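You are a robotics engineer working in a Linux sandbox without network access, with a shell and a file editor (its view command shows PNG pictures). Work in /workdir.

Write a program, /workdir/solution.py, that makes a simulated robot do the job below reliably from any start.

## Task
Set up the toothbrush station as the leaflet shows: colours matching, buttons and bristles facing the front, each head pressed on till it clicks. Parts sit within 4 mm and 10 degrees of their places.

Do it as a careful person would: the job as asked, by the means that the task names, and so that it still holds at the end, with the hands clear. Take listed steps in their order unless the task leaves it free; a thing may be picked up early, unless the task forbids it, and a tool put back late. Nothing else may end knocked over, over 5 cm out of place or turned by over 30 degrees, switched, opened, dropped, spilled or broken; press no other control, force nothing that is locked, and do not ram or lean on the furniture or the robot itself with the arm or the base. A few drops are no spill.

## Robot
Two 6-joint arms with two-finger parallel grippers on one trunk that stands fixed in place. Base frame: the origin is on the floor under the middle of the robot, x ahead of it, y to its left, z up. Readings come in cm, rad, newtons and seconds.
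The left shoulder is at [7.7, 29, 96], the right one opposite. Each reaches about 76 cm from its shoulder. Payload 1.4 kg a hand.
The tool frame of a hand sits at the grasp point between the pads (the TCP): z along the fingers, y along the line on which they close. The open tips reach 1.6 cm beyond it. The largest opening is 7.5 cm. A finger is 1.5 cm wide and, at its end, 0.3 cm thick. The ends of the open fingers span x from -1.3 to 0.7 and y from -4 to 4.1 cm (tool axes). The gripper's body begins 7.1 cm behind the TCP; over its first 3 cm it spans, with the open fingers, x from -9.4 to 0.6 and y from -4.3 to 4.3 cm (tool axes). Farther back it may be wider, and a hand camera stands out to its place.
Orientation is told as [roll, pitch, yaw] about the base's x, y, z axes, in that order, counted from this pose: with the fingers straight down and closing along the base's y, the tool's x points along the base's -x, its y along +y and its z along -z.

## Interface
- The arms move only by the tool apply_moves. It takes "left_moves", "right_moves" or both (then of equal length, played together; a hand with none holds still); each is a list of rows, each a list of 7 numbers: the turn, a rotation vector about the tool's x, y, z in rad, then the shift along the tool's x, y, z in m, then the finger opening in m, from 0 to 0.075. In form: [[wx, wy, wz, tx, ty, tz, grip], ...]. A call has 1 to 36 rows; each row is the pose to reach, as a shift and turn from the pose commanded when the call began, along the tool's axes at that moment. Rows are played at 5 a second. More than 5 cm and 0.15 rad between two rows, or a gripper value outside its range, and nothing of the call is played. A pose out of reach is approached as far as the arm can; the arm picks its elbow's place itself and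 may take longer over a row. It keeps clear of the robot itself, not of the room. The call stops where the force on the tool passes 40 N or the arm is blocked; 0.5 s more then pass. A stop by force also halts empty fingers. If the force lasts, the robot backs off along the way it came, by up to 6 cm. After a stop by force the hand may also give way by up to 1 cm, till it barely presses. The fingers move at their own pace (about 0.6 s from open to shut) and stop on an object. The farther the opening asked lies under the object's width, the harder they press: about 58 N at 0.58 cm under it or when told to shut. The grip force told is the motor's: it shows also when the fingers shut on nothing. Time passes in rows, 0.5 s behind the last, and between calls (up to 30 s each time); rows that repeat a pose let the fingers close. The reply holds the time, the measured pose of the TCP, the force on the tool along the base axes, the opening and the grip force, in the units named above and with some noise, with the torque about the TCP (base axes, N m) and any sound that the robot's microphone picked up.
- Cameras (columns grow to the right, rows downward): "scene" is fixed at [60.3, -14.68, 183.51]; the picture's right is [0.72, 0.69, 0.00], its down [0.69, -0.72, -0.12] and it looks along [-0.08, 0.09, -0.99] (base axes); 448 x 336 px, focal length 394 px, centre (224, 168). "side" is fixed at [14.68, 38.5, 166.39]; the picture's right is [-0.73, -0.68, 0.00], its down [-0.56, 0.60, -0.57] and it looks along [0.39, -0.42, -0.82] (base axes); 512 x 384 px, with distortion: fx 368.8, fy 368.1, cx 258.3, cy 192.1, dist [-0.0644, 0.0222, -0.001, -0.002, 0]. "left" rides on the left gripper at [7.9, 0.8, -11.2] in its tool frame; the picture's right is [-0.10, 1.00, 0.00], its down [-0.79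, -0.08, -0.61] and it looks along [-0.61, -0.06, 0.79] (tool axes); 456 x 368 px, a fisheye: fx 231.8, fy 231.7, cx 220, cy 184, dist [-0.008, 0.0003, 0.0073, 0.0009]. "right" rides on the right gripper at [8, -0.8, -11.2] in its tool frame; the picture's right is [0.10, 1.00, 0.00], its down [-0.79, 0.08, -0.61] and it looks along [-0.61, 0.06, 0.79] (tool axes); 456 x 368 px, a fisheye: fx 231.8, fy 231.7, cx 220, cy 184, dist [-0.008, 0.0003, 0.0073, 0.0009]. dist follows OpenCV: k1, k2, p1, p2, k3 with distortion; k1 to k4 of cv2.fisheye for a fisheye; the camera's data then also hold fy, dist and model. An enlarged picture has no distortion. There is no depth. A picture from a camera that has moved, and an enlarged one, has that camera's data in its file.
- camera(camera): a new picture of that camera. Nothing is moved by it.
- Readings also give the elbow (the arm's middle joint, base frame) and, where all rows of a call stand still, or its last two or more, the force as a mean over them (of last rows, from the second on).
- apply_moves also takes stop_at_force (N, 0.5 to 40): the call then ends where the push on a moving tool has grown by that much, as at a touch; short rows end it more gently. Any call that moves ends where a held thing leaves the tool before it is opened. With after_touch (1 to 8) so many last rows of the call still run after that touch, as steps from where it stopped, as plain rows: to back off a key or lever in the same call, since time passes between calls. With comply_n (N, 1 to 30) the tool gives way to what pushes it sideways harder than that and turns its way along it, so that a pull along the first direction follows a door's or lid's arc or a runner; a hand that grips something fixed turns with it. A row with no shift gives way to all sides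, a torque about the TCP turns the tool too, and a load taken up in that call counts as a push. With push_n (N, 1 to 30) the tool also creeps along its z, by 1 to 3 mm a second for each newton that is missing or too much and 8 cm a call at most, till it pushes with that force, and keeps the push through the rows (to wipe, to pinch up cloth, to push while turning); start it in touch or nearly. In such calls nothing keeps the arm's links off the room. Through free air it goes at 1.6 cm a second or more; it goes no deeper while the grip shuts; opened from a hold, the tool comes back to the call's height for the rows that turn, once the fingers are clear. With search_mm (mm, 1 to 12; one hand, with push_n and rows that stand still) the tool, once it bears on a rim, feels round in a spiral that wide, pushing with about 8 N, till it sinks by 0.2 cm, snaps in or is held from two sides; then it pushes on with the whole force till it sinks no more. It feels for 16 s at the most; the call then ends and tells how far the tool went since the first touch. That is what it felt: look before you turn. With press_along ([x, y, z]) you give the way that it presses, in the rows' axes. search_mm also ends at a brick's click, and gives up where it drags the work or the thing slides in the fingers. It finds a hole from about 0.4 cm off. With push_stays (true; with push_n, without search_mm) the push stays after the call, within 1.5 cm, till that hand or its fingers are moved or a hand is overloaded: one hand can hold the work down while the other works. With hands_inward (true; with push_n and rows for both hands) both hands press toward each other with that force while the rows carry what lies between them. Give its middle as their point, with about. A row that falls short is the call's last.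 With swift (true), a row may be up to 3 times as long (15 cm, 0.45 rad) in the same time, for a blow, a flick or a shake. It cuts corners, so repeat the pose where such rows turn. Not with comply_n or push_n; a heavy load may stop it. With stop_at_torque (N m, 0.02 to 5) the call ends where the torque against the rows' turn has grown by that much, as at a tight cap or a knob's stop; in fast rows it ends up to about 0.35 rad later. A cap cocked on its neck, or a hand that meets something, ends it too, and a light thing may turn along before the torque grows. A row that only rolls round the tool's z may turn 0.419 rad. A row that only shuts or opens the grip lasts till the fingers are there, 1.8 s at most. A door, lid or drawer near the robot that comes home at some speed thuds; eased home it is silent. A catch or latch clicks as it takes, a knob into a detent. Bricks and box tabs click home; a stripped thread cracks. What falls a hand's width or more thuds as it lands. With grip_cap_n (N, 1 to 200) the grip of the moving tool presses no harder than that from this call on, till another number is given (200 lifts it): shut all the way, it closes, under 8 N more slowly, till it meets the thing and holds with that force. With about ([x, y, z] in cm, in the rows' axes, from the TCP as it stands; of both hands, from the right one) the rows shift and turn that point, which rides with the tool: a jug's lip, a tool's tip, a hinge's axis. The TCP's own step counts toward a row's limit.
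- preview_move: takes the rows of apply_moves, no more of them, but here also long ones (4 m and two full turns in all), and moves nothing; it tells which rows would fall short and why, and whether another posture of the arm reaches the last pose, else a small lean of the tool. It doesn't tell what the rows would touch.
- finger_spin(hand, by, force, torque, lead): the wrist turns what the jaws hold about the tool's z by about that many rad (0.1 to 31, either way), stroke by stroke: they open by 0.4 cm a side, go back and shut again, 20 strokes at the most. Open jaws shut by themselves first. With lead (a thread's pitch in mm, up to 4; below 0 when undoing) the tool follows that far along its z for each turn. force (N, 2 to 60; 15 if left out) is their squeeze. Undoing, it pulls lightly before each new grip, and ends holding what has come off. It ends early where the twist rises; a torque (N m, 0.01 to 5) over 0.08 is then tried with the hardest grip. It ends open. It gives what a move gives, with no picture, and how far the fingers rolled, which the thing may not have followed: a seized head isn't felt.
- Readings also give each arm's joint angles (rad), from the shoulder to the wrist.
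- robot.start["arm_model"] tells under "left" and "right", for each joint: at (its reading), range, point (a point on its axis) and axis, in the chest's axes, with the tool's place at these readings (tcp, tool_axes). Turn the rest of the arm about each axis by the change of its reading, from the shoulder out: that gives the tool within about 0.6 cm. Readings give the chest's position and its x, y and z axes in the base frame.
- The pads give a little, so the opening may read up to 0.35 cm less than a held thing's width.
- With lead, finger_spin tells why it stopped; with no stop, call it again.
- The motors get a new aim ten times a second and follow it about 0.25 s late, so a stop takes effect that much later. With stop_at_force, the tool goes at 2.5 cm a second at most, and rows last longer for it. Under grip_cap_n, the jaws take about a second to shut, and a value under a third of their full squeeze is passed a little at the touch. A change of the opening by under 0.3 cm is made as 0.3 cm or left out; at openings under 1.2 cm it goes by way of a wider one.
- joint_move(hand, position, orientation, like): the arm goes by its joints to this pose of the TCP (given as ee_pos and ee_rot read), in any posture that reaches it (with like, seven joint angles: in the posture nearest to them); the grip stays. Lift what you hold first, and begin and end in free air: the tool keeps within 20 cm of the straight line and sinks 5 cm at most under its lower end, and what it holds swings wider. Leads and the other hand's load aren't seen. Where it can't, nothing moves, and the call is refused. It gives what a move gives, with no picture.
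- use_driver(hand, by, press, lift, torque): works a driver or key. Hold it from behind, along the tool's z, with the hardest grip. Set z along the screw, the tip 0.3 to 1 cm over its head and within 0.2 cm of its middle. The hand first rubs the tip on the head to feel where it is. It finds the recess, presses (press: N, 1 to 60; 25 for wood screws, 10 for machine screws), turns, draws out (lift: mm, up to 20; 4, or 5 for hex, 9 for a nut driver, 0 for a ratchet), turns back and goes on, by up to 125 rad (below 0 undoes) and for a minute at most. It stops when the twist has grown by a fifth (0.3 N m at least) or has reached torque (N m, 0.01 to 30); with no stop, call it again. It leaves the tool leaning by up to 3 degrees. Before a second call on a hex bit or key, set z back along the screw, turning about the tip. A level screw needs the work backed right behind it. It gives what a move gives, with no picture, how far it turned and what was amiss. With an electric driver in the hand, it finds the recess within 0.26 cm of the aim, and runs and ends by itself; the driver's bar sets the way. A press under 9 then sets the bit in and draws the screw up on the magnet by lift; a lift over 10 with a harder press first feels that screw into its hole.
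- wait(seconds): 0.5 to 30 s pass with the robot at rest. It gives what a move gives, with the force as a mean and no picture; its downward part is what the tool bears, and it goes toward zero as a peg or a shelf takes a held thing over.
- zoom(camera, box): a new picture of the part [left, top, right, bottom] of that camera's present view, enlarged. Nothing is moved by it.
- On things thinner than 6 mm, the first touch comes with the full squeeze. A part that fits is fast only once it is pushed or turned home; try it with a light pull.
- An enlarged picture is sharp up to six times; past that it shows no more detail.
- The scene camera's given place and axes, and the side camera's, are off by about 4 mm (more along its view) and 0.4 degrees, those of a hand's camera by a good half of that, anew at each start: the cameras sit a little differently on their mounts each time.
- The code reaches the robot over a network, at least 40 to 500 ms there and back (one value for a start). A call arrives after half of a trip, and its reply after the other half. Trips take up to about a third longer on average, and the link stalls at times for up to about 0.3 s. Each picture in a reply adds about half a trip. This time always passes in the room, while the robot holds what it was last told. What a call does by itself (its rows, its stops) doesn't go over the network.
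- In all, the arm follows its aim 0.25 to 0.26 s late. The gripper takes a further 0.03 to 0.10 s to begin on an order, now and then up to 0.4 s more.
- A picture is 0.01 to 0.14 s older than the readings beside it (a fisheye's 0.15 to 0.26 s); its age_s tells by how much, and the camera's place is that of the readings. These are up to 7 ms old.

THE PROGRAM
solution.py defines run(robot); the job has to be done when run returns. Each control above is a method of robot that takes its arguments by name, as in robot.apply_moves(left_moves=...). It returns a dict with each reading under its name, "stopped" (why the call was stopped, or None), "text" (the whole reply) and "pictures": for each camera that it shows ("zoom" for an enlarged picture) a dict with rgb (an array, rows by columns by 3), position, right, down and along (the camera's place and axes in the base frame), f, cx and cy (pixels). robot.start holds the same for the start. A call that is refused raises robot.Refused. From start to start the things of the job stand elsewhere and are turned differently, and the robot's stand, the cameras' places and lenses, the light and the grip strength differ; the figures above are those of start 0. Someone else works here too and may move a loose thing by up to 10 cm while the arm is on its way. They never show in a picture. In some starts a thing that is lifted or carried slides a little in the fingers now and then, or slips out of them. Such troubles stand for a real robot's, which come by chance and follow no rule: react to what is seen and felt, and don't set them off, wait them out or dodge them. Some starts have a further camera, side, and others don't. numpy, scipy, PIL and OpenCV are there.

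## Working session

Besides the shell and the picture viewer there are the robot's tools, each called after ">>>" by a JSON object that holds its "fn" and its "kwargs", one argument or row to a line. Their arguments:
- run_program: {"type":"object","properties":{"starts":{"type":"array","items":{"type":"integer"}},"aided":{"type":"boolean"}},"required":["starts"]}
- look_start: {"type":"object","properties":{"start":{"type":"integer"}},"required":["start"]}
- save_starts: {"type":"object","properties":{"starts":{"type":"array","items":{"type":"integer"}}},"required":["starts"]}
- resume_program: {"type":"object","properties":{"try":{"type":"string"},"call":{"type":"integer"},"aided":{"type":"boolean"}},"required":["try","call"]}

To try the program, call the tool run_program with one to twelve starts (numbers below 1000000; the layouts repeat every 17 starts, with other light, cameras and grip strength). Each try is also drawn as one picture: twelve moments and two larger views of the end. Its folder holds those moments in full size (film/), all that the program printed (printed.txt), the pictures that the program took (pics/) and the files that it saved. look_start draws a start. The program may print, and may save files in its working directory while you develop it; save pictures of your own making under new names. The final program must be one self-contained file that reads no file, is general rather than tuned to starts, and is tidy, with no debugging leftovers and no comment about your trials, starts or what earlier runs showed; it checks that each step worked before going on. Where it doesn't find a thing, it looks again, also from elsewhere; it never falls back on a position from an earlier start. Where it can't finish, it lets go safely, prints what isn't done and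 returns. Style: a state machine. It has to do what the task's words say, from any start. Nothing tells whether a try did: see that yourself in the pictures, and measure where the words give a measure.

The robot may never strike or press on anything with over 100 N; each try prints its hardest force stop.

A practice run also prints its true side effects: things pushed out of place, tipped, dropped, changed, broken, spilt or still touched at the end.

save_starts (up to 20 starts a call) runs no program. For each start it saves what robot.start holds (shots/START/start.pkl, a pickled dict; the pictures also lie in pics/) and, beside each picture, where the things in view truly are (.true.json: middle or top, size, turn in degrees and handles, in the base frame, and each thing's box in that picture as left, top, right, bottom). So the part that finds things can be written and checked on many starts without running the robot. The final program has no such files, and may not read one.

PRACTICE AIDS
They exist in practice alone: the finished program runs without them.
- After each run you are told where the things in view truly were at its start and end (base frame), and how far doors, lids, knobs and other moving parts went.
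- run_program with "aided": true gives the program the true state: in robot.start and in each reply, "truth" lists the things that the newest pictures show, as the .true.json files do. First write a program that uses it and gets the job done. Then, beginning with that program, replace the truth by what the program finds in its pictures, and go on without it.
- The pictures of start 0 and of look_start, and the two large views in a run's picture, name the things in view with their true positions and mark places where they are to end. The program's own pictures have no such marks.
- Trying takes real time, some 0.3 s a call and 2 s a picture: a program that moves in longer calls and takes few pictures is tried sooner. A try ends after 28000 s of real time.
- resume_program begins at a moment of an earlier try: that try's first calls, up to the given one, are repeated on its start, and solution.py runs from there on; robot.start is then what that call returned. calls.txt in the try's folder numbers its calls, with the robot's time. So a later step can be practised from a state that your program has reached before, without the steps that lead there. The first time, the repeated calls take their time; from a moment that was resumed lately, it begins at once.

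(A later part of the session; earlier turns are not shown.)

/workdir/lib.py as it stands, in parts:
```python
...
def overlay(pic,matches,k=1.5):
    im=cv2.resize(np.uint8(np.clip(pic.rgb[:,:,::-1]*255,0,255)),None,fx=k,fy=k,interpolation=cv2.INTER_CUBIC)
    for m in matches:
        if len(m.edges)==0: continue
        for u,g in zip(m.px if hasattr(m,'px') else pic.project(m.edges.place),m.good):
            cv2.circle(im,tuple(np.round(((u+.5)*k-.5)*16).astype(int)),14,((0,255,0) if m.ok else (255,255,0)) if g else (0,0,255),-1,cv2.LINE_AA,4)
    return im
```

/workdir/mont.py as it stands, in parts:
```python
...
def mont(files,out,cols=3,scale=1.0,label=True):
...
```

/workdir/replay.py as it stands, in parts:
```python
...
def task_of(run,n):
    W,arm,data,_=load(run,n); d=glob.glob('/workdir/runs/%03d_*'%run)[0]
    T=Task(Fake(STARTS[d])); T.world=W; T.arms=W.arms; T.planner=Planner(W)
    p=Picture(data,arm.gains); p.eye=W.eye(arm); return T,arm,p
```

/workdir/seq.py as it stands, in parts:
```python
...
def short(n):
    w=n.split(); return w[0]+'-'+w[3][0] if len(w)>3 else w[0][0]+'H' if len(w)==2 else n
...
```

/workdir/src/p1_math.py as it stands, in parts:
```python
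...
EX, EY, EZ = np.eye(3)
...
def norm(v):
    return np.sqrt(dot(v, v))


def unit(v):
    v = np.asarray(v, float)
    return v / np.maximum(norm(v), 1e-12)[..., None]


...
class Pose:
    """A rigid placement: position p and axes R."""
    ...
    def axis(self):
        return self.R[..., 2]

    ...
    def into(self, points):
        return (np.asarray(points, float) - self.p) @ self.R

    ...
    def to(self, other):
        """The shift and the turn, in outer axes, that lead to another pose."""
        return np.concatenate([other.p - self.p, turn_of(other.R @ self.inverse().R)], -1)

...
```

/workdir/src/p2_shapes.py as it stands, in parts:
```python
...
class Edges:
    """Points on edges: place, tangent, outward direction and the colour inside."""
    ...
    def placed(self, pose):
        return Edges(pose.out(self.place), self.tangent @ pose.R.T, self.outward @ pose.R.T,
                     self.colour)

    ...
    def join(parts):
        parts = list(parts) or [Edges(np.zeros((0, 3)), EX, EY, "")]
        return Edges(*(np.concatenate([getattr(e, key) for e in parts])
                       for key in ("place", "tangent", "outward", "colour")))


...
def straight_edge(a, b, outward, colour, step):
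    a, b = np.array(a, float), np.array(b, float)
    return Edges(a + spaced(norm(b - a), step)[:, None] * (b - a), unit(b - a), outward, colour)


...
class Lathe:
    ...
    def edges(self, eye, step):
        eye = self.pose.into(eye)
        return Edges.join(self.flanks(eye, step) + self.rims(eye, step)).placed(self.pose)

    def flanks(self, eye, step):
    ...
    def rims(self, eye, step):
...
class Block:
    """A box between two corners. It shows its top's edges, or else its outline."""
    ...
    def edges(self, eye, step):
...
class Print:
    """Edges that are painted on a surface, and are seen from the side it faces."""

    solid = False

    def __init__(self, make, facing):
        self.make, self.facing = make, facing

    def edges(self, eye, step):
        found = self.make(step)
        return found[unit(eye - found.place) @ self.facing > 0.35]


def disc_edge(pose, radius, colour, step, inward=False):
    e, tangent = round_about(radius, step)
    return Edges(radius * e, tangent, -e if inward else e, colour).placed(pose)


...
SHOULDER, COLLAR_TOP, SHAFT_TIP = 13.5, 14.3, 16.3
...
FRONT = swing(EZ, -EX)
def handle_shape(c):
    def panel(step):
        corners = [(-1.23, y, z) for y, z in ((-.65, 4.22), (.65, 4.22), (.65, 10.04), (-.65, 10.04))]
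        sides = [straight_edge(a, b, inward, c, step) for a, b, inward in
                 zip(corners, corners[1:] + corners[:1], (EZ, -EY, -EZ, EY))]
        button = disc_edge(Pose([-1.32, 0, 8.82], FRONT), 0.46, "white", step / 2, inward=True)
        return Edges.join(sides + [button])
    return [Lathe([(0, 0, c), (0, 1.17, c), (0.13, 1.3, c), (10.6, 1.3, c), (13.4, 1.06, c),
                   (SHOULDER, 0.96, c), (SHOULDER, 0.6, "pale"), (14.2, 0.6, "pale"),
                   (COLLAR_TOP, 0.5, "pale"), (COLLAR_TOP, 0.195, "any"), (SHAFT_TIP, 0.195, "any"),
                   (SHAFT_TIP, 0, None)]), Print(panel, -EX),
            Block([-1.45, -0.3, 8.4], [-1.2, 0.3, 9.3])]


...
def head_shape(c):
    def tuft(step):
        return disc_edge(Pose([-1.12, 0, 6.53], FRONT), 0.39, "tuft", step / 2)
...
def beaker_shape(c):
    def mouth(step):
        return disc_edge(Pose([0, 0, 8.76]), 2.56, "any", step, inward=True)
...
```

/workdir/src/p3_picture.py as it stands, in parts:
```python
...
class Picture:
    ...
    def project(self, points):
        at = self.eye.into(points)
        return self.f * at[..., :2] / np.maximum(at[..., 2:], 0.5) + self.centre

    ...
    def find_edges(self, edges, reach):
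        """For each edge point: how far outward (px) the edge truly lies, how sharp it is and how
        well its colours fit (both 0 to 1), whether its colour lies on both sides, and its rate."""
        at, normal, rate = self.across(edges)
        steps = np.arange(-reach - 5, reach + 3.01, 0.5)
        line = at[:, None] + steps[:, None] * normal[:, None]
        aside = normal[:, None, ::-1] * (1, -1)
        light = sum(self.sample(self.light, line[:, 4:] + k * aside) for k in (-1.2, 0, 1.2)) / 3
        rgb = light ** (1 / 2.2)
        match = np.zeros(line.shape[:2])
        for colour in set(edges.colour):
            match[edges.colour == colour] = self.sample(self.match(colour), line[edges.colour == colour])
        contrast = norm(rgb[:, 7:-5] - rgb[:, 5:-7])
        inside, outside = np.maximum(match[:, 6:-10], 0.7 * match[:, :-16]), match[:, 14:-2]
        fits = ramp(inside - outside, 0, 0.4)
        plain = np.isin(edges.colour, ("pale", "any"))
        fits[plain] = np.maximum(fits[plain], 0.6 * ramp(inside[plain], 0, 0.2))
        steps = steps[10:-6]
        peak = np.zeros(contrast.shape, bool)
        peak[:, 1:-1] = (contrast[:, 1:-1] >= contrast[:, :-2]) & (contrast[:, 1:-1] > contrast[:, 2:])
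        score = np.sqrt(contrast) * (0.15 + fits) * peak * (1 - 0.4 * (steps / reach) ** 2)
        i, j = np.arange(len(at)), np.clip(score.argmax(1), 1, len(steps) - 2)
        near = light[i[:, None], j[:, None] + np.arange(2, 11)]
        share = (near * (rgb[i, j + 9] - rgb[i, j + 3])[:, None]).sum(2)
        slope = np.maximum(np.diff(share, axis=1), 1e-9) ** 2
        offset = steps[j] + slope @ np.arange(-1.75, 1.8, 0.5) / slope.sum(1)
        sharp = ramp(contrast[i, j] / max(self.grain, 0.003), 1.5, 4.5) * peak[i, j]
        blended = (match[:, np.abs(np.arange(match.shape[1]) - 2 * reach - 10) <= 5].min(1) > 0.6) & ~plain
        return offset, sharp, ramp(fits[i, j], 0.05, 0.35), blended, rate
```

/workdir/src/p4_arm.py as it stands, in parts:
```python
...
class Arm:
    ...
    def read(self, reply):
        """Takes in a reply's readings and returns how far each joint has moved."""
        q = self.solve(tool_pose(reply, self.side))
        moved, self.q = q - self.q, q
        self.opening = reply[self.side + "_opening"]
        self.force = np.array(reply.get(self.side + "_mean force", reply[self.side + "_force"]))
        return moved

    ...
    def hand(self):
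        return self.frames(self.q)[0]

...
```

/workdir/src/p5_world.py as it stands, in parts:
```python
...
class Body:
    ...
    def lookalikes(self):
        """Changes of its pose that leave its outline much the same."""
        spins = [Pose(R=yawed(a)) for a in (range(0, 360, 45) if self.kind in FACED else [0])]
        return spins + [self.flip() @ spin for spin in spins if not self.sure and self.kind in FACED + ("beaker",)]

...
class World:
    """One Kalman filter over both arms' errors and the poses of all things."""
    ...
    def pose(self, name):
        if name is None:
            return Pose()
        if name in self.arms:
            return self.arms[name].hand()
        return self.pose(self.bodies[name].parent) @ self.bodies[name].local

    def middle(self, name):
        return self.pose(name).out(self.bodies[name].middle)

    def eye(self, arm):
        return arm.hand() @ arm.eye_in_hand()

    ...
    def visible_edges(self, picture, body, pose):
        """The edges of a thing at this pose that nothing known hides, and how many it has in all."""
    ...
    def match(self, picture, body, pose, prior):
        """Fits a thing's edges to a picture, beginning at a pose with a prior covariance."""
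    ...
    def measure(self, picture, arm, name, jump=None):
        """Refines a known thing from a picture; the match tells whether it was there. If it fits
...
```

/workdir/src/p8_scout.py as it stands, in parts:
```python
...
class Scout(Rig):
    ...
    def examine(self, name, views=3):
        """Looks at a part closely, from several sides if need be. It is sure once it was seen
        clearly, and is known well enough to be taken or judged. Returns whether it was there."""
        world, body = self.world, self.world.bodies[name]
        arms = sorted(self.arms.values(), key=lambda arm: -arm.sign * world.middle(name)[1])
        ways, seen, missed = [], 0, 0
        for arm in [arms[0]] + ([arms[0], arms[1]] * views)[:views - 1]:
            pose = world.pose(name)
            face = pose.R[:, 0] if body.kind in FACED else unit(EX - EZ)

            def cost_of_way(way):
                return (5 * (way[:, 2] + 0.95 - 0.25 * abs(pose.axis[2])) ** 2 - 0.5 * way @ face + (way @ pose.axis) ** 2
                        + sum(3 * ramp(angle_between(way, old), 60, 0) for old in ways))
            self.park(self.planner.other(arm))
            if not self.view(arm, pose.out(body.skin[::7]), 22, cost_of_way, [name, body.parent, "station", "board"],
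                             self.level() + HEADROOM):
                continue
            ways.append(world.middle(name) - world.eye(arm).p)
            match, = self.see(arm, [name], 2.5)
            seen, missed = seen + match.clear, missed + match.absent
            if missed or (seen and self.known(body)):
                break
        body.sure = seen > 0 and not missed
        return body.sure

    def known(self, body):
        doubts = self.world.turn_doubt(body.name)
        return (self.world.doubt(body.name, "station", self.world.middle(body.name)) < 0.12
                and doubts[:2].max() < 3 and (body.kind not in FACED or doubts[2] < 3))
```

View /workdir/tmp/m.png

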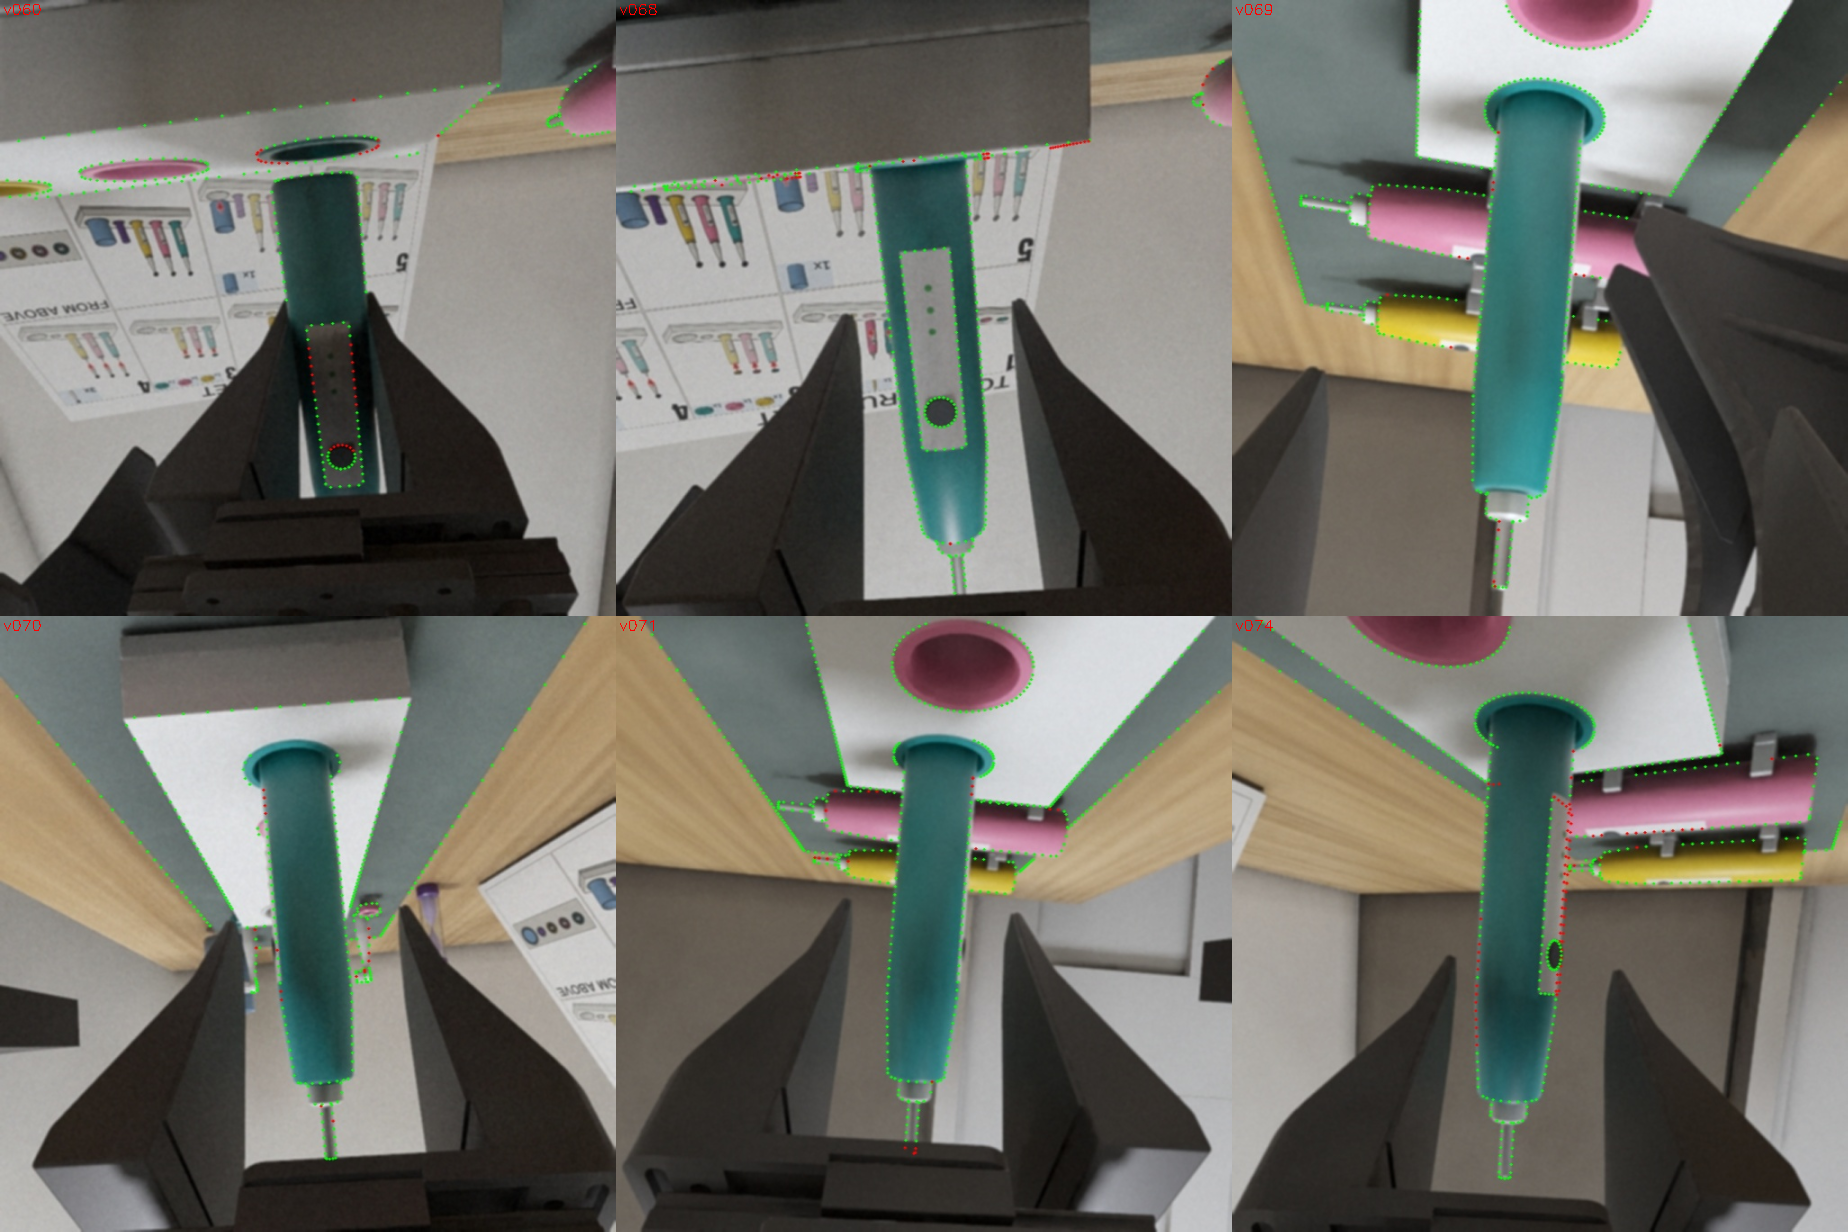

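```bash
cd /workdir; cat > ed.py <<'EOF'
def sub(f,a,b):
    import glob
    f=glob.glob('/workdir/src/%s*.py'%f)[0] if len(f)==2 else f
    s=open(f).read(); assert s.count(a)==1,(f,s.count(a),a); open(f,'w').write(s.replace(a,b))
EOF
python3 - <<'EOF'
from ed import sub
sub('p2','''    """A body of revolution about its z axis. Rows are (z, radius, colour up to the next row)."""

    def __init__(self, rows, pose=None, solid=True):''','''    """A body of revolution about its z axis. Rows are (z, radius, colour up to the next row).
    plain(points, eye) tells where its outline can be relied on."""

    def __init__(self, rows, pose=None, solid=True, plain=None):''')
sub('p2','''        self.pose, self.solid = pose or Pose(), solid
''','''        self.pose, self.solid, self.plain = pose or Pose(), solid, plain
''')
sub('p2','''        return Edges.join(self.flanks(eye, step) + self.rims(eye, step)).placed(self.pose)
''','''        found = Edges.join(self.flanks(eye, step) + self.rims(eye, step))
        return (found[self.plain(found.place, eye)] if self.plain else found).placed(self.pose)
''')
sub('p2','''class Lathe:''','''def from_above(points, eye):
    return unit(eye - points)[:, 2] > 0.13


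class Lathe:''')
sub('p2','''                                           step * (3 if self.outline else 1.5)))
        return Edges.join(found)
''','''                                           step * (3 if self.outline else 1.5)))
        found = Edges.join(found)
        return found[from_above(found.place, eye)]
''')
sub('p2','''    def panel(step):
        corners = [(-1.23, y, z) for y, z in ((-.65, 4.22), (.65, 4.22), (.65, 10.04), (-.65, 10.04))]
        sides = [straight_edge(a, b, inward, c, step) for a, b, inward in
                 zip(corners, corners[1:] + corners[:1], (EZ, -EY, -EZ, EY))]
        button = disc_edge(Pose([-1.32, 0, 8.82], FRONT), 0.46, "white", step / 2, inward=True)
        return Edges.join(sides + [button])
''','''    def button(step):
        return disc_edge(Pose([-1.32, 0, 8.82], FRONT), 0.46, "white", step / 2, inward=True)

    def off_panel(points, _):
        return (points[:, 0] > -0.8) | (abs(points[:, 2] - 7.13) > 3.1)
    corners = [(-1.23, y, z) for y, z in ((-.65, 4.22), (.65, 4.22), (.65, 10.04), (-.65, 10.04))]
    panel = [Print(functools.partial(straight_edge, a, b, inward, c), unit(-EX - 0.8 * inward * EY))
             for a, b, inward in zip(corners, corners[1:] + corners[:1], (EZ, -EY, -EZ, EY))]
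''')
sub('p2','''                   (SHAFT_TIP, 0, None)]), Print(panel, -EX),
            Block([-1.45, -0.3, 8.4], [-1.2, 0.3, 9.3])]''','''                   (SHAFT_TIP, 0, None)], plain=off_panel),
            Print(button, -EX), Block([-1.45, -0.3, 8.4], [-1.2, 0.3, 9.3])] + panel''')
sub('p2','''Pose(at), solid=False)''','''Pose(at), False, from_above)''')
sub('p5','''            changes = [Pose()] * 2 if body.parent in self.arms and not vague else [Pose()] + body.lookalikes()
''','''            changes = [Pose()] + (body.lookalikes() if vague or not (found.ok or body.parent in self.arms) else [Pose()])
''')
sub('p5','''found.merit + (1 if vague else 4 + 0.1 * len(found.edges)):''','''found.merit + (1 if vague else 4 + 0.25 * len(found.edges)):''')
sub('pa','steady = norm(before.to(after)[:3]) < 0.1 and norm(arm.hand().to(after)[:3]) < 0.25','steady = norm(before.to(after)[:3]) < 0.15 and norm(arm.hand().to(after)[:3]) < 0.4')
EOF
cat > r1.py <<'EOF'
from seq import *
run=int(sys.argv[1]); ims=[]; d=glob.glob('/workdir/runs/%03d_*'%run)[0]
stars={int(l[1:4]):re.findall(r'\*([\w-]+):',l) for l in open(d+'/log.txt') if re.match(r'v\d\d\d',l)}
_wm=World.measure
def _measure(self,picture,arm,name,*a,**k):
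    e=self.eye(arm); c=self.middle(name); m=_wm(self,picture,arm,name,*a,**k); e2=picture.eye; picture.eye=e
    if len(m.edges): m.px=picture.project(m.edges.place); M[name]=m; m.d=10*(self.middle(name)-c)
    picture.eye=e2; return m
World.measure=_measure
for n in map(int,sys.argv[2:]):
    T,arm,p=task_of(run,n); M={}; names=[k for k in T.world.bodies if short(k) in stars.get(n,[])]
    T.measure(arm,p,names)
    print(n,' '.join('%s%s:%.2f/%.0f/%d%s'%('*'*(k in names),short(k),m.quality,m.surprise,len(m.edges),m.d if k in names else '') for k,m in M.items())); ims.append(overlay(p,M.values(),1.3))
mont(ims,'tmp/m.png',3)
EOF
python3 r1.py 16 60 61 68 69 58 59; awk '/== PLAN/{exit} 1' runs/016*/log.txt | grep -v "^  #" | cut -c1-220
```

```text
60 *station:0.83/3/69[0.01 0.06 1.44] *tH:0.82/1/104[ 0.39  0.   -0.11] pH:1.00/2/28
61 *station:1.00/1/123[-0.    0.   -0.01] board:1.00/2/60 *tH:0.89/1/113[ 0.32 -0.03 -0.03] pH:0.94/1/68 yH:0.84/1/43
68 *tH:0.99/1/208[-0.22 -0.6   0.46] pH:0.80/1/20
69 *station:1.00/2/142[-0.01  0.   -0.  ] board:1.00/1/51 *tH:0.74/2/132[1.15 0.16 0.26] pH:0.93/1/69 yH:0.97/1/58
58 *tH:0.75/3/151[ 0.01 -0.05  0.32] pH:0.99/2/71 yH:0.94/2/85
59 *tH:0.69/2/125[-0.76 -0.25 -0.11] pH:1.00/1/105 yH:0.99/2/150
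== SURVEY #0  cpu0 real0
v001 #3 l f212 hand 0.27 0.74 station:0.89/0/83 *board:1.00/2/57 
v002 #6 r f212 hand 0.15 0.57 station:0.89/0/83 *board:0.97/3/60 
v003 #8 r f212 hand 0.15 0.43 *station:0.98/1/54 board:0.93/2/30 
v004 #9 r f374 hand 0.05 0.28 *station:1.00/2/99 board:1.00/2/36 
v005 #11 r f212 hand 0.53 1.61 *station:1.00/2/36 board:0.96/2/27 
v006 #12 r f438 hand 0.10 0.14 *station:1.00/1/22 board:0.97/1/33 
v007 #14 r f212 hand 0.32 0.57 *station:0.97/2/69 board:1.00/3/46 
v008 #15 r f405 hand 0.02 0.08 *station:0.96/2/111 board:1.00/2/61 
v009 #17 r f212 hand 0.09 0.15 *station:0.95/2/77 board:0.91/2/44 
v010 #18 r f440 hand 0.07 0.04 *station:0.00/0/0 board:0.93/3/14 
v011 #20 r f212 hand 0.14 0.18 *station:1.00/1/30 board:0.92/2/26 
v012 #21 r f396 hand 0.02 0.09 *station:1.00/1/22 board:1.00/2/25 
v013 #24 l f212 hand 0.48 0.47 *station:0.99/3/70 board:0.97/1/36 
v014 #25 l f378 hand 0.05 0.08 *station:0.98/2/124 board:1.00/2/38 
v015 #27 l f212 hand 0.22 0.52 *station:1.00/2/55 board:0.91/2/33 
v016 #28 l f430 hand 0.04 0.06 *station:0.95/2/39 board:1.00/1/37 
v017 #30 l f212 hand 0.14 0.26 *station:0.93/3/71 board:0.96/2/47 
v018 #31 l f402 hand 0.05 0.11 *station:0.97/2/111 board:0.98/2/58 
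v019 #33 l f212 hand 0.06 0.25 *station:0.87/2/77 board:0.89/2/44 
v020 #34 l f437 hand 0.00 0.00 *station:0.00/0/0 board:0.31/2/16 
v021 #36 l f212 hand 0.11 0.23 *station:1.00/2/56 board:0.94/1/34 
v022 #37 l f396 hand 0.04 0.06 *station:0.92/2/36 board:1.00/1/26 
    beaker False [ 38.19 -32.02  80.5 ] [-0.  0.  1.] [-1.   -0.01  0.  ]
    tH False [46.17 26.22 77.27] [ 1.   -0.02  0.  ] [0.02 1.   0.09]
    pH False [44.7  20.27 76.74] [-1.   -0.02  0.  ] [-0.    0.02 -1.  ]
    yH False [49.18 31.48 78.47] [-0.66 -0.45  0.6 ] [-0.66  0.73 -0.18]
    timer False [ 59.09 -21.67  77.97] [-0.  0.  1.] [-0.74 -0.67 -0.  ]
    ring-t False [ 41.18 -19.51  76.15] [-0.48 -0.32  0.82] [ 0.36 -0.92 -0.14]
    ring-p False [ 53.19 -19.4   76.19] [-0.  0.  1.] [0.54 0.84 0.  ]
    ring-y False [ 47.13 -19.5   76.3 ] [-0.67 -0.15  0.72] [ 0.34 -0.93  0.12]
    head-t False [ 41.18 -26.01  79.27] [-0.  0.  1.] [ 0.99 -0.15 -0.  ]
    head-p False [ 46.99 -25.92  78.14] [-0.  0.  1.] [-1.   -0.04  0.  ]
    head-y False [ 53.13 -25.86  78.16] [-0.  0.  1.] [-0.77  0.64  0.  ]
    table [ 0.    0.   73.63] 2.8839401537084086e-05
    station [46.12 -1.02 77.77] 0.4583985071048602
    board [47.02 -0.96 74.82] 0.2485870686695364
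    leaflet [69.22 -0.87 73.61] -9.751412528357491
== SEARCH #37 tH cpu17 real38
v023 #39 l f365 hand 0.32 0.22 board:1.00/1/32 *tH:0.88/3/162 pH:0.72/2/147 yH:0.43/5/69 tH d[ 6.49  1.94 -5.28]
    tH True [46.54 26.41 76.75] [1.   0.01 0.  ] [ 0.   -0.03 -1.  ]
== SEARCH #39 pH cpu19 real44
v024 #41 l f374 hand 0.56 0.27 station:1.00/2/19 board:1.00/1/28 *pH:0.98/3/174 tH:0.81/1/142 yH:0.40/4/72 pH d[18.51 -0.8   0.02]
    pH True [45.99 20.22 76.92] [1.   0.01 0.  ] [ 0.   -0.04 -1.  ]
== SEARCH #41 yH cpu20 real47
v025 #43 l f437 hand 0.46 0.31 board:1.00/2/32 *yH:0.68/5/72 tH:0.96/0/187 yH d[  0.11  17.17 -24.16]
v026 #45 l f396 hand 0.17 0.09 station:0.92/1/26 board:0.94/1/33 *yH:0.11/3/123 tH:0.66/1/108 pH:0.77/1/94 yH d[ 0.41 -0.08 -0.39]
v027 #48 r f212 hand 0.58 0.29 *station:1.00/3/49 board:1.00/1/32 tH:0.59/1/71 pH:0.79/1/70 
v028 #49 r f828 hand 0.06 0.07 *station:0.00/0/0 board:1.00/1/58 tH:0.75/3/172 pH:0.75/3/151 
v029 #51 r f212 hand 0.26 0.17 *station:0.00/0/0 board:0.75/1/16 tH:0.75/3/81 
v030 #52 r f386 hand 0.05 0.16 *station:0.00/0/0 board:1.00/2/28 tH:0.74/1/136 pH:1.00/1/16 
v031 #55 l f212 hand 0.17 0.19 *station:0.00/0/0 board:1.00/2/45 tH:0.75/2/76 pH:0.78/2/68 timer:0.89/2/18 
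v032 #56 l f407 hand 0.09 0.07 *station:0.00/0/0 board:0.91/3/33 tH:0.68/1/128 pH:0.75/2/96 
v033 #58 l f212 hand 0.10 0.09 *station:0.00/0/0 board:0.96/1/25 tH:0.99/1/88 pH:0.95/2/88 
v034 #59 l f409 hand 0.01 0.03 *station:0.00/0/0 board:1.00/1/30 tH:0.97/2/151 pH:0.98/2/132 
    yH False [45.7  32.26 76.77] [ 1. -0.  0.] [-0.   -0.71 -0.7 ]
== SEARCH #59 yH cpu26 real69
v035 #61 l f381 hand 0.12 0.11 board:0.87/1/23 *yH:0.98/2/174 tH:0.68/2/143 pH:0.75/2/114 yH d[2.81 0.25 3.01]
    yH True [45.85 32.28 77.1 ] [1. 0. 0.] [ 0.   -0.09 -1.  ]
== SEARCH #61 ring-t cpu28 real72
v036 #64 r f1057 hand 0.62 0.45 station:0.96/1/28 *ring-t:1.00/5/61 ring-y:0.41/2/17 head-t:1.00/3/56 ring-t d[-10.19  -2.47   0.03]
v037 #66 r f1218 hand 0.01 0.01 *ring-t:1.00/1/63 ring-y:0.51/2/35 ring-t d[-1.84 -1.26  0.76]
v038 #69 l f1275 hand 0.13 0.15 station:1.00/2/48 board:1.00/3/29 *ring-t:1.00/0/54 beaker:0.30/3/33 head-t:0.95/2/63 ring-t d[ 1.95  0.88 -0.55]
    ring-t True [ 40.62 -19.65  76.64] [-0.01 -0.02  1.  ] [ 0.33 -0.94 -0.02]
== SEARCH #69 ring-p cpu29 real81
v039 #72 r f998 hand 0.28 0.20 board:1.00/1/21 *ring-p:1.00/2/59 timer:0.45/1/44 ring-p d[-5.17 -2.02 -0.27]
v040 #74 r f1142 hand 0.04 0.09 board:1.00/1/17 *ring-p:1.00/1/65 head-y:0.45/2/29 ring-p d[-0.19 -0.01  0.26]
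    ring-p True [ 52.82 -19.53  76.59] [-0.01 -0.01  1.  ] [0.54 0.84 0.01]
== SEARCH #74 ring-y cpu30 real86
v041 #76 r f1038 hand 0.02 0.02 *ring-y:0.87/3/39 head-p:0.62/2/48 ring-y d[-2.48 -0.01 -0.06]
v042 #78 r f1216 hand 0.01 0.02 *ring-y:0.98/6/65 head-p:1.00/1/35 ring-y d[-0.46  1.19 -0.33]
v043 #81 l f1509 hand 0.27 0.15 board:1.00/1/18 *ring-y:0.97/1/61 timer:0.83/1/18 ring-t:1.00/2/23 ring-p:1.00/2/53 head-y:0.79/2/19 ring-y d[-0.31 -1.85 -1.01]
    ring-y True [ 46.82 -19.58  76.58] [-0.01  0.    1.  ] [ 0.44 -0.9   0.01]
== SEARCH #81 head-t cpu31 real94
v044 #84 r f653 hand 0.14 0.18 board:1.00/0/12 *head-t:0.90/3/114 beaker:0.99/4/94 timer:0.90/1/20 ring-t:1.00/0/20 ring-p:1.00/1/24 ring-y:1.00/0/28 head-p:0.75/1/53 head-y:0.71/2/42 head-t d[-3.81 -1.53 -5.93]
v045 #86 r f701 hand 0.04 0.12 board:1.00/1/26 *head-t:0.97/0/99 beaker:0.74/3/78 head-p:0.91/2/85 head-t d[ 0.67 -0.1  -0.49]
v046 #89 l f667 hand 0.06 0.19 board:1.00/1/35 *head-t:0.94/2/117 beaker:0.84/2/58 head-p:0.90/2/60 head-t d[ 0.18 -0.08  0.05]
    head-t True [ 40.95 -26.14  78.99] [ 0.01 -0.04  1.  ] [ 1.    0.07 -0.  ]
== SEARCH #89 head-p cpu36 real107
v047 #92 r f690 hand 0.21 0.21 station:1.00/2/30 board:1.00/2/14 *head-p:0.88/1/118 ring-t:1.00/2/27 ring-p:0.76/2/25 ring-y:1.00/1/16 head-t:0.88/3/50 head-y:0.91/2/88 head-p d[-0.31  1.87  3.05]
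v048 #94 r f696 hand 0.08 0.12 *head-p:0.92/1/110 beaker:0.93/4/85 timer:0.74/1/23 ring-p:1.00/1/29 ring-y:0.96/0/25 head-t:0.95/3/113 head-y:0.83/1/63 head-p d[-1.07 -2.29  2.57]
v049 #97 l f710 hand 0.12 0.24 board:1.00/1/36 *head-p:0.94/3/127 head-t:0.96/2/69 head-y:0.80/2/104 head-p d[ 0.52  0.31 -0.14]
    head-p True [ 46.9  -25.97  79.01] [ 0.02 -0.    1.  ] [ 0.99 -0.13 -0.02]
== SEARCH #97 head-y cpu41 real121
v050 #100 r f669 hand 0.09 0.21 station:0.95/2/56 board:1.00/2/34 *head-y:0.95/1/96 timer:0.71/1/62 ring-p:1.00/1/14 ring-y:1.00/1/20 head-p:0.67/2/69 head-y d[-2.06 -0.28  5.26]
v051 #102 r f690 hand 0.08 0.08 board:1.00/1/12 *head-y:0.96/1/113 beaker:0.02/3/42 timer:0.89/1/45 ring-p:1.00/1/21 head-p:0.92/2/115 head-y d[-0.04  0.04 -0.21]
v052 #105 l f920 hand 0.09 0.14 board:1.00/1/55 *head-y:0.94/0/99 ring-p:1.00/1/12 head-p:0.85/3/75 head-y d[-0.05  0.15  0.07]
    head-y True [ 52.94 -25.87  79.02] [ 0.02 -0.04  1.  ] [ 0.99  0.14 -0.02]
== SEARCH #105 timer cpu45 real135
v053 #108 r f589 hand 0.14 0.11 board:1.00/1/14 *timer:0.79/2/70 ring-p:1.00/1/18 head-y:0.95/3/73 timer d[ 4.07  1.18 -1.71]
v054 #110 r f626 hand 0.08 0.16 board:1.00/1/46 *timer:0.77/1/73 head-y:0.98/2/53 timer d[-3.05  0.75  1.69]
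v055 #113 l f1060 hand 0.05 0.07 board:1.00/1/64 *timer:0.89/1/71 ring-p:1.00/1/26 head-y:0.90/2/60 timer d[ 0.56 -3.88 -1.22]
    timer True [ 59.2  -21.88  78.16] [ 0.01 -0.03  1.  ] [-0.74 -0.67 -0.01]
== SEARCH #113 beaker cpu46 real145
v056 #116 r f494 hand 0.08 0.18 board:0.96/2/26 *beaker:0.77/5/186 ring-p:0.87/1/15 head-t:0.90/3/73 head-p:0.88/2/64 head-y:0.90/3/48 beaker d[ -4.21  -1.67 -12.76]
    beaker True [ 37.81 -32.16  79.51] [-0.01  0.    1.  ] [-1.   -0.01 -0.01]
```

View /workdir/tmp/m.png

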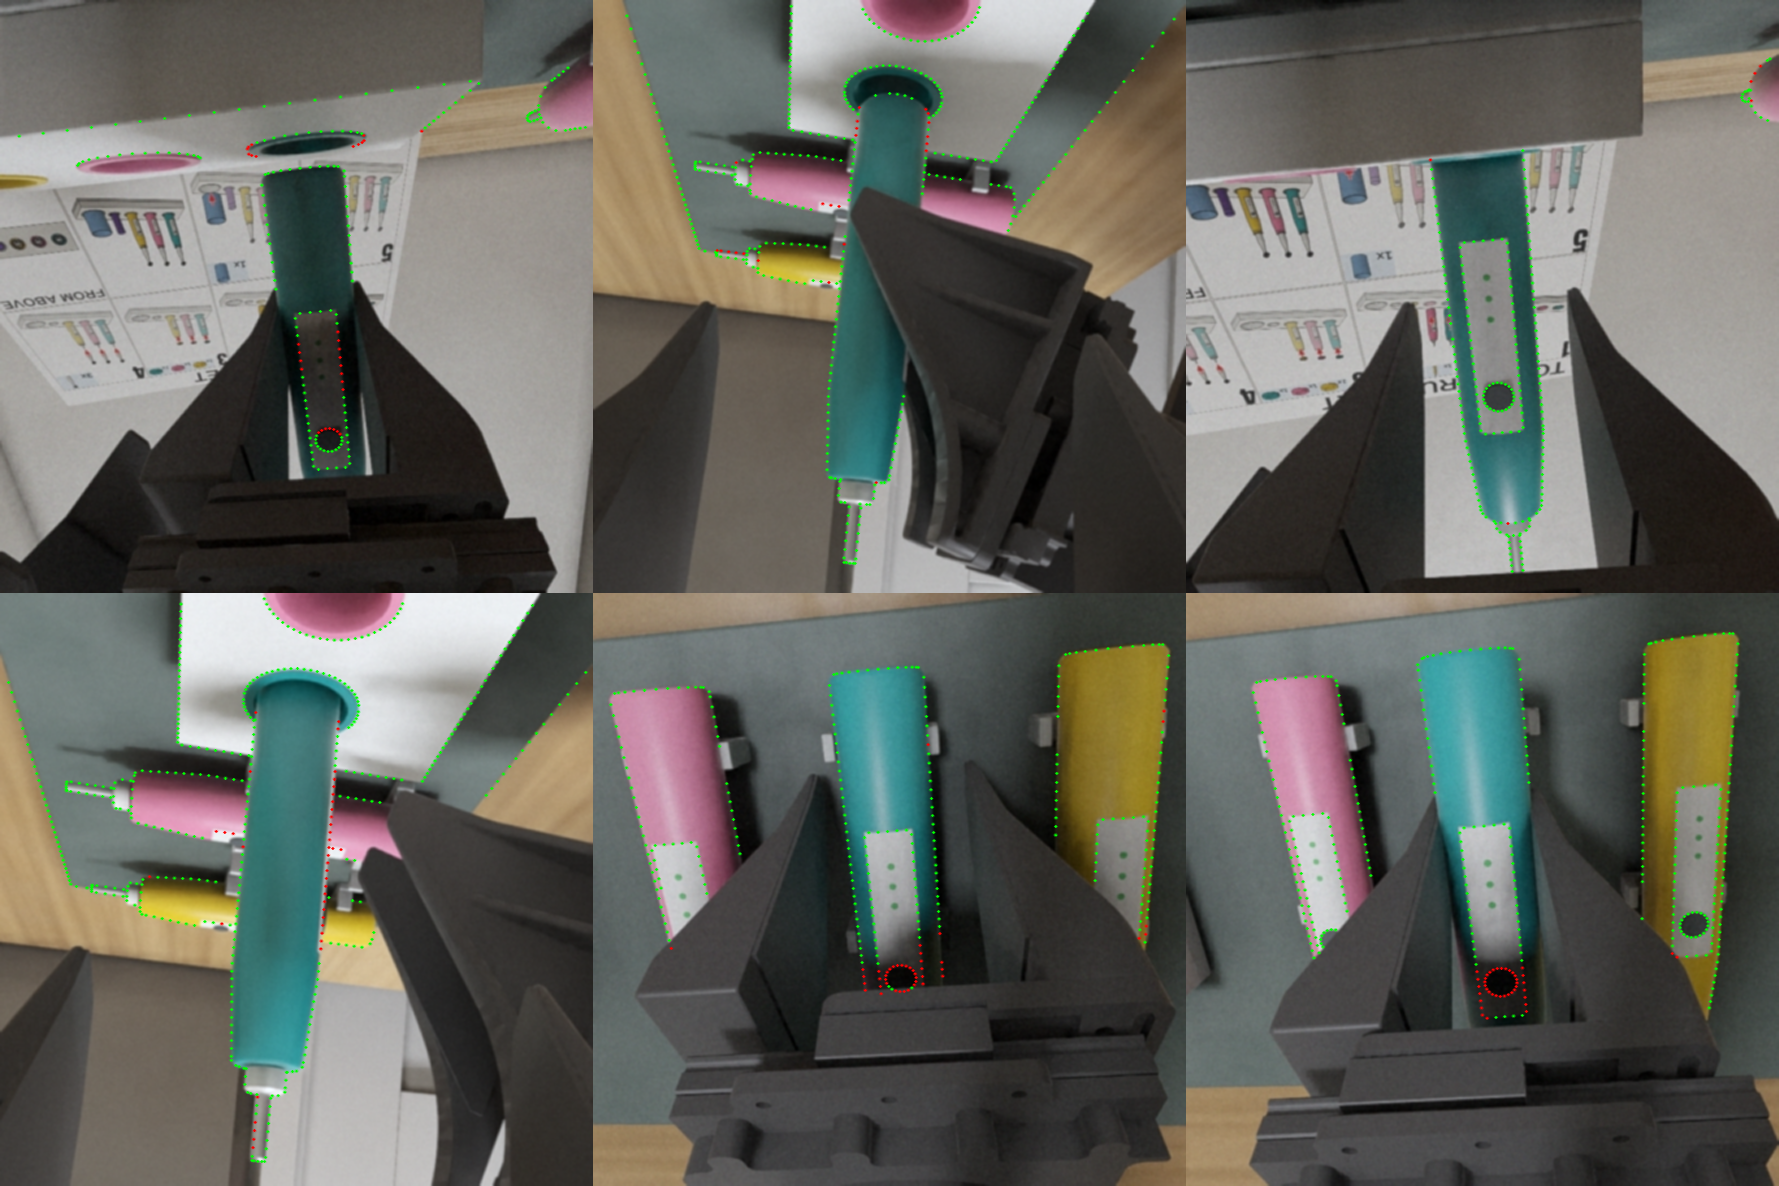

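```bash
cd /workdir; grep -n "plain" src/p2_shapes.py; cat > t1.py <<'EOF'
from seq import *
T,arm,p=task_of(16,69); W=T.world; b=W.bodies['teal handle']; pose=W.pose(b.name)
print(pose.R, pose.into(p.eye.p))
e,_=W.visible_edges(p,b,pose); print(pose.into(e.place)[:60:3])
EOF
python3 t1.py
```

```text
51:    plain(points, eye) tells where its outline can be relied on."""
53:    def __init__(self, rows, pose=None, solid=True, plain=None):
56:        self.pose, self.solid, self.plain = pose or Pose(), solid, plain
69:        return (found[self.plain(found.place, eye)] if self.plain else found).placed(self.pose)
225:                   (SHAFT_TIP, 0, None)], plain=off_panel),
[[ 1.   -0.01 -0.01]
 [ 0.01  1.    0.  ]
 [ 0.01 -0.    1.  ]] [  2.69 -24.78  17.39]
[[-1.28 -0.21  1.96]
 [-1.28 -0.21  2.69]
 [-1.28 -0.21  3.42]
 [-1.28 -0.21 10.23]
 [ 1.3   0.07  2.2 ]
 [ 1.3   0.07  2.93]
 [ 1.3   0.07  3.66]
 [ 1.3   0.07  4.39]
 [ 1.3   0.07  5.12]
 [ 1.3   0.07  5.85]
 [ 1.3   0.07  6.58]
 [ 1.3   0.07  7.31]
 [ 1.3   0.07  8.04]
 [ 1.3   0.07  8.77]
 [ 1.3   0.07  9.5 ]
 [ 1.3   0.07 10.23]
 [-1.26 -0.17 10.95]
 [-1.2  -0.16 11.65]
 [-1.14 -0.16 12.35]
 [-1.08 -0.15 13.05]]
```

```bash
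cd /workdir; python3 - <<'EOF'
from ed import sub
sub('p2','''    """Edges that are painted on a surface, and are seen from the side it faces."""
''','''    """Edges on a surface, given by make(eye, step), which are seen from the side that it faces."""
''')
sub('p2','found = self.make(step)','found = self.make(eye, step)')
sub('p2','''    def button(step):
        return disc_edge(Pose([-1.32, 0, 8.82], FRONT), 0.46, "white", step / 2, inward=True)
''','''    def panel(eye, step):
        ends = [straight_edge([-1.29, -0.65, z], [-1.29, 0.65, z], inward, c, step)
                for z, inward in ((4.22, EZ), (10.04, -EZ))]
        sides = [straight_edge([x, y, 4.22], [x, y, 10.04], -np.sign(y) * EY, c, step)
                 for y in (-0.65, 0.65) for x in [-1.13 if y * (eye[1] - y) > 0 else -1.32]
                 if np.sign(y) * eye[1] > 0.5 * eye[0]]
        button = disc_edge(Pose([-1.34, 0, 8.82], FRONT), 0.46, "white", step / 2, inward=True)
        return Edges.join(ends + sides + [button])
''')
s=open('src/p2_shapes.py').read()
a=s.index("    corners = [(-1.23"); b=s.index("    return [Lathe([(0, 0, c), (0, 1.17")
s=s[:a]+s[b:]
s=s.replace("Print(button, -EX), Block([-1.45, -0.3, 8.4], [-1.2, 0.3, 9.3])] + panel","Print(panel, -EX), Block([-1.45, -0.3, 8.4], [-1.2, 0.3, 9.3])]")
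s=s.replace("def tuft(step):","def tuft(_, step):").replace("def mouth(step):","def mouth(_, step):")
open('src/p2_shapes.py','w').write(s)
sub('p3','''        return offset, sharp,''','''        blended |= rgb.max((1, 2)) < 0.17
        return offset, sharp,''')
sub('p3',"whether its colour lies on both sides, and its rate","whether it is too dark or too like its\n        background to show, and its rate")
sub('p8','''            seen, missed = seen + match.clear, missed + match.absent
''','''            seen, missed = seen + match.clear, missed + match.absent
            body.sure = seen > 0
''')
sub('p8','self.world.middle(body.name)) < 0.12','self.world.middle(body.name)) < 0.25')
EOF
python3 r1.py 16 23 24 68 69 58 59 
```

```text
23 board:1.00/1/32 *tH:0.88/1/145[ 3.63  1.88 -5.42] pH:0.70/2/149 yH:0.52/5/58
24 station:1.00/2/19 board:1.00/1/28 *pH:0.98/3/174[12.81 -0.47 -0.13] tH:0.85/1/128 yH:0.46/3/48
68 *tH:0.99/1/209[-0.14 -0.6   0.42] pH:0.80/1/20
69 *station:1.00/2/142[-0.01  0.   -0.  ] board:1.00/1/51 *tH:0.89/2/108[1.14 0.16 0.26] pH:1.00/1/64 yH:0.98/1/54
58 *tH:0.85/3/130[ 0.   -0.05  0.29] pH:0.97/2/78 yH:0.95/2/84
59 *tH:0.92/2/92[-0.81 -0.27 -0.33] pH:1.00/1/105 yH:0.99/2/148
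```

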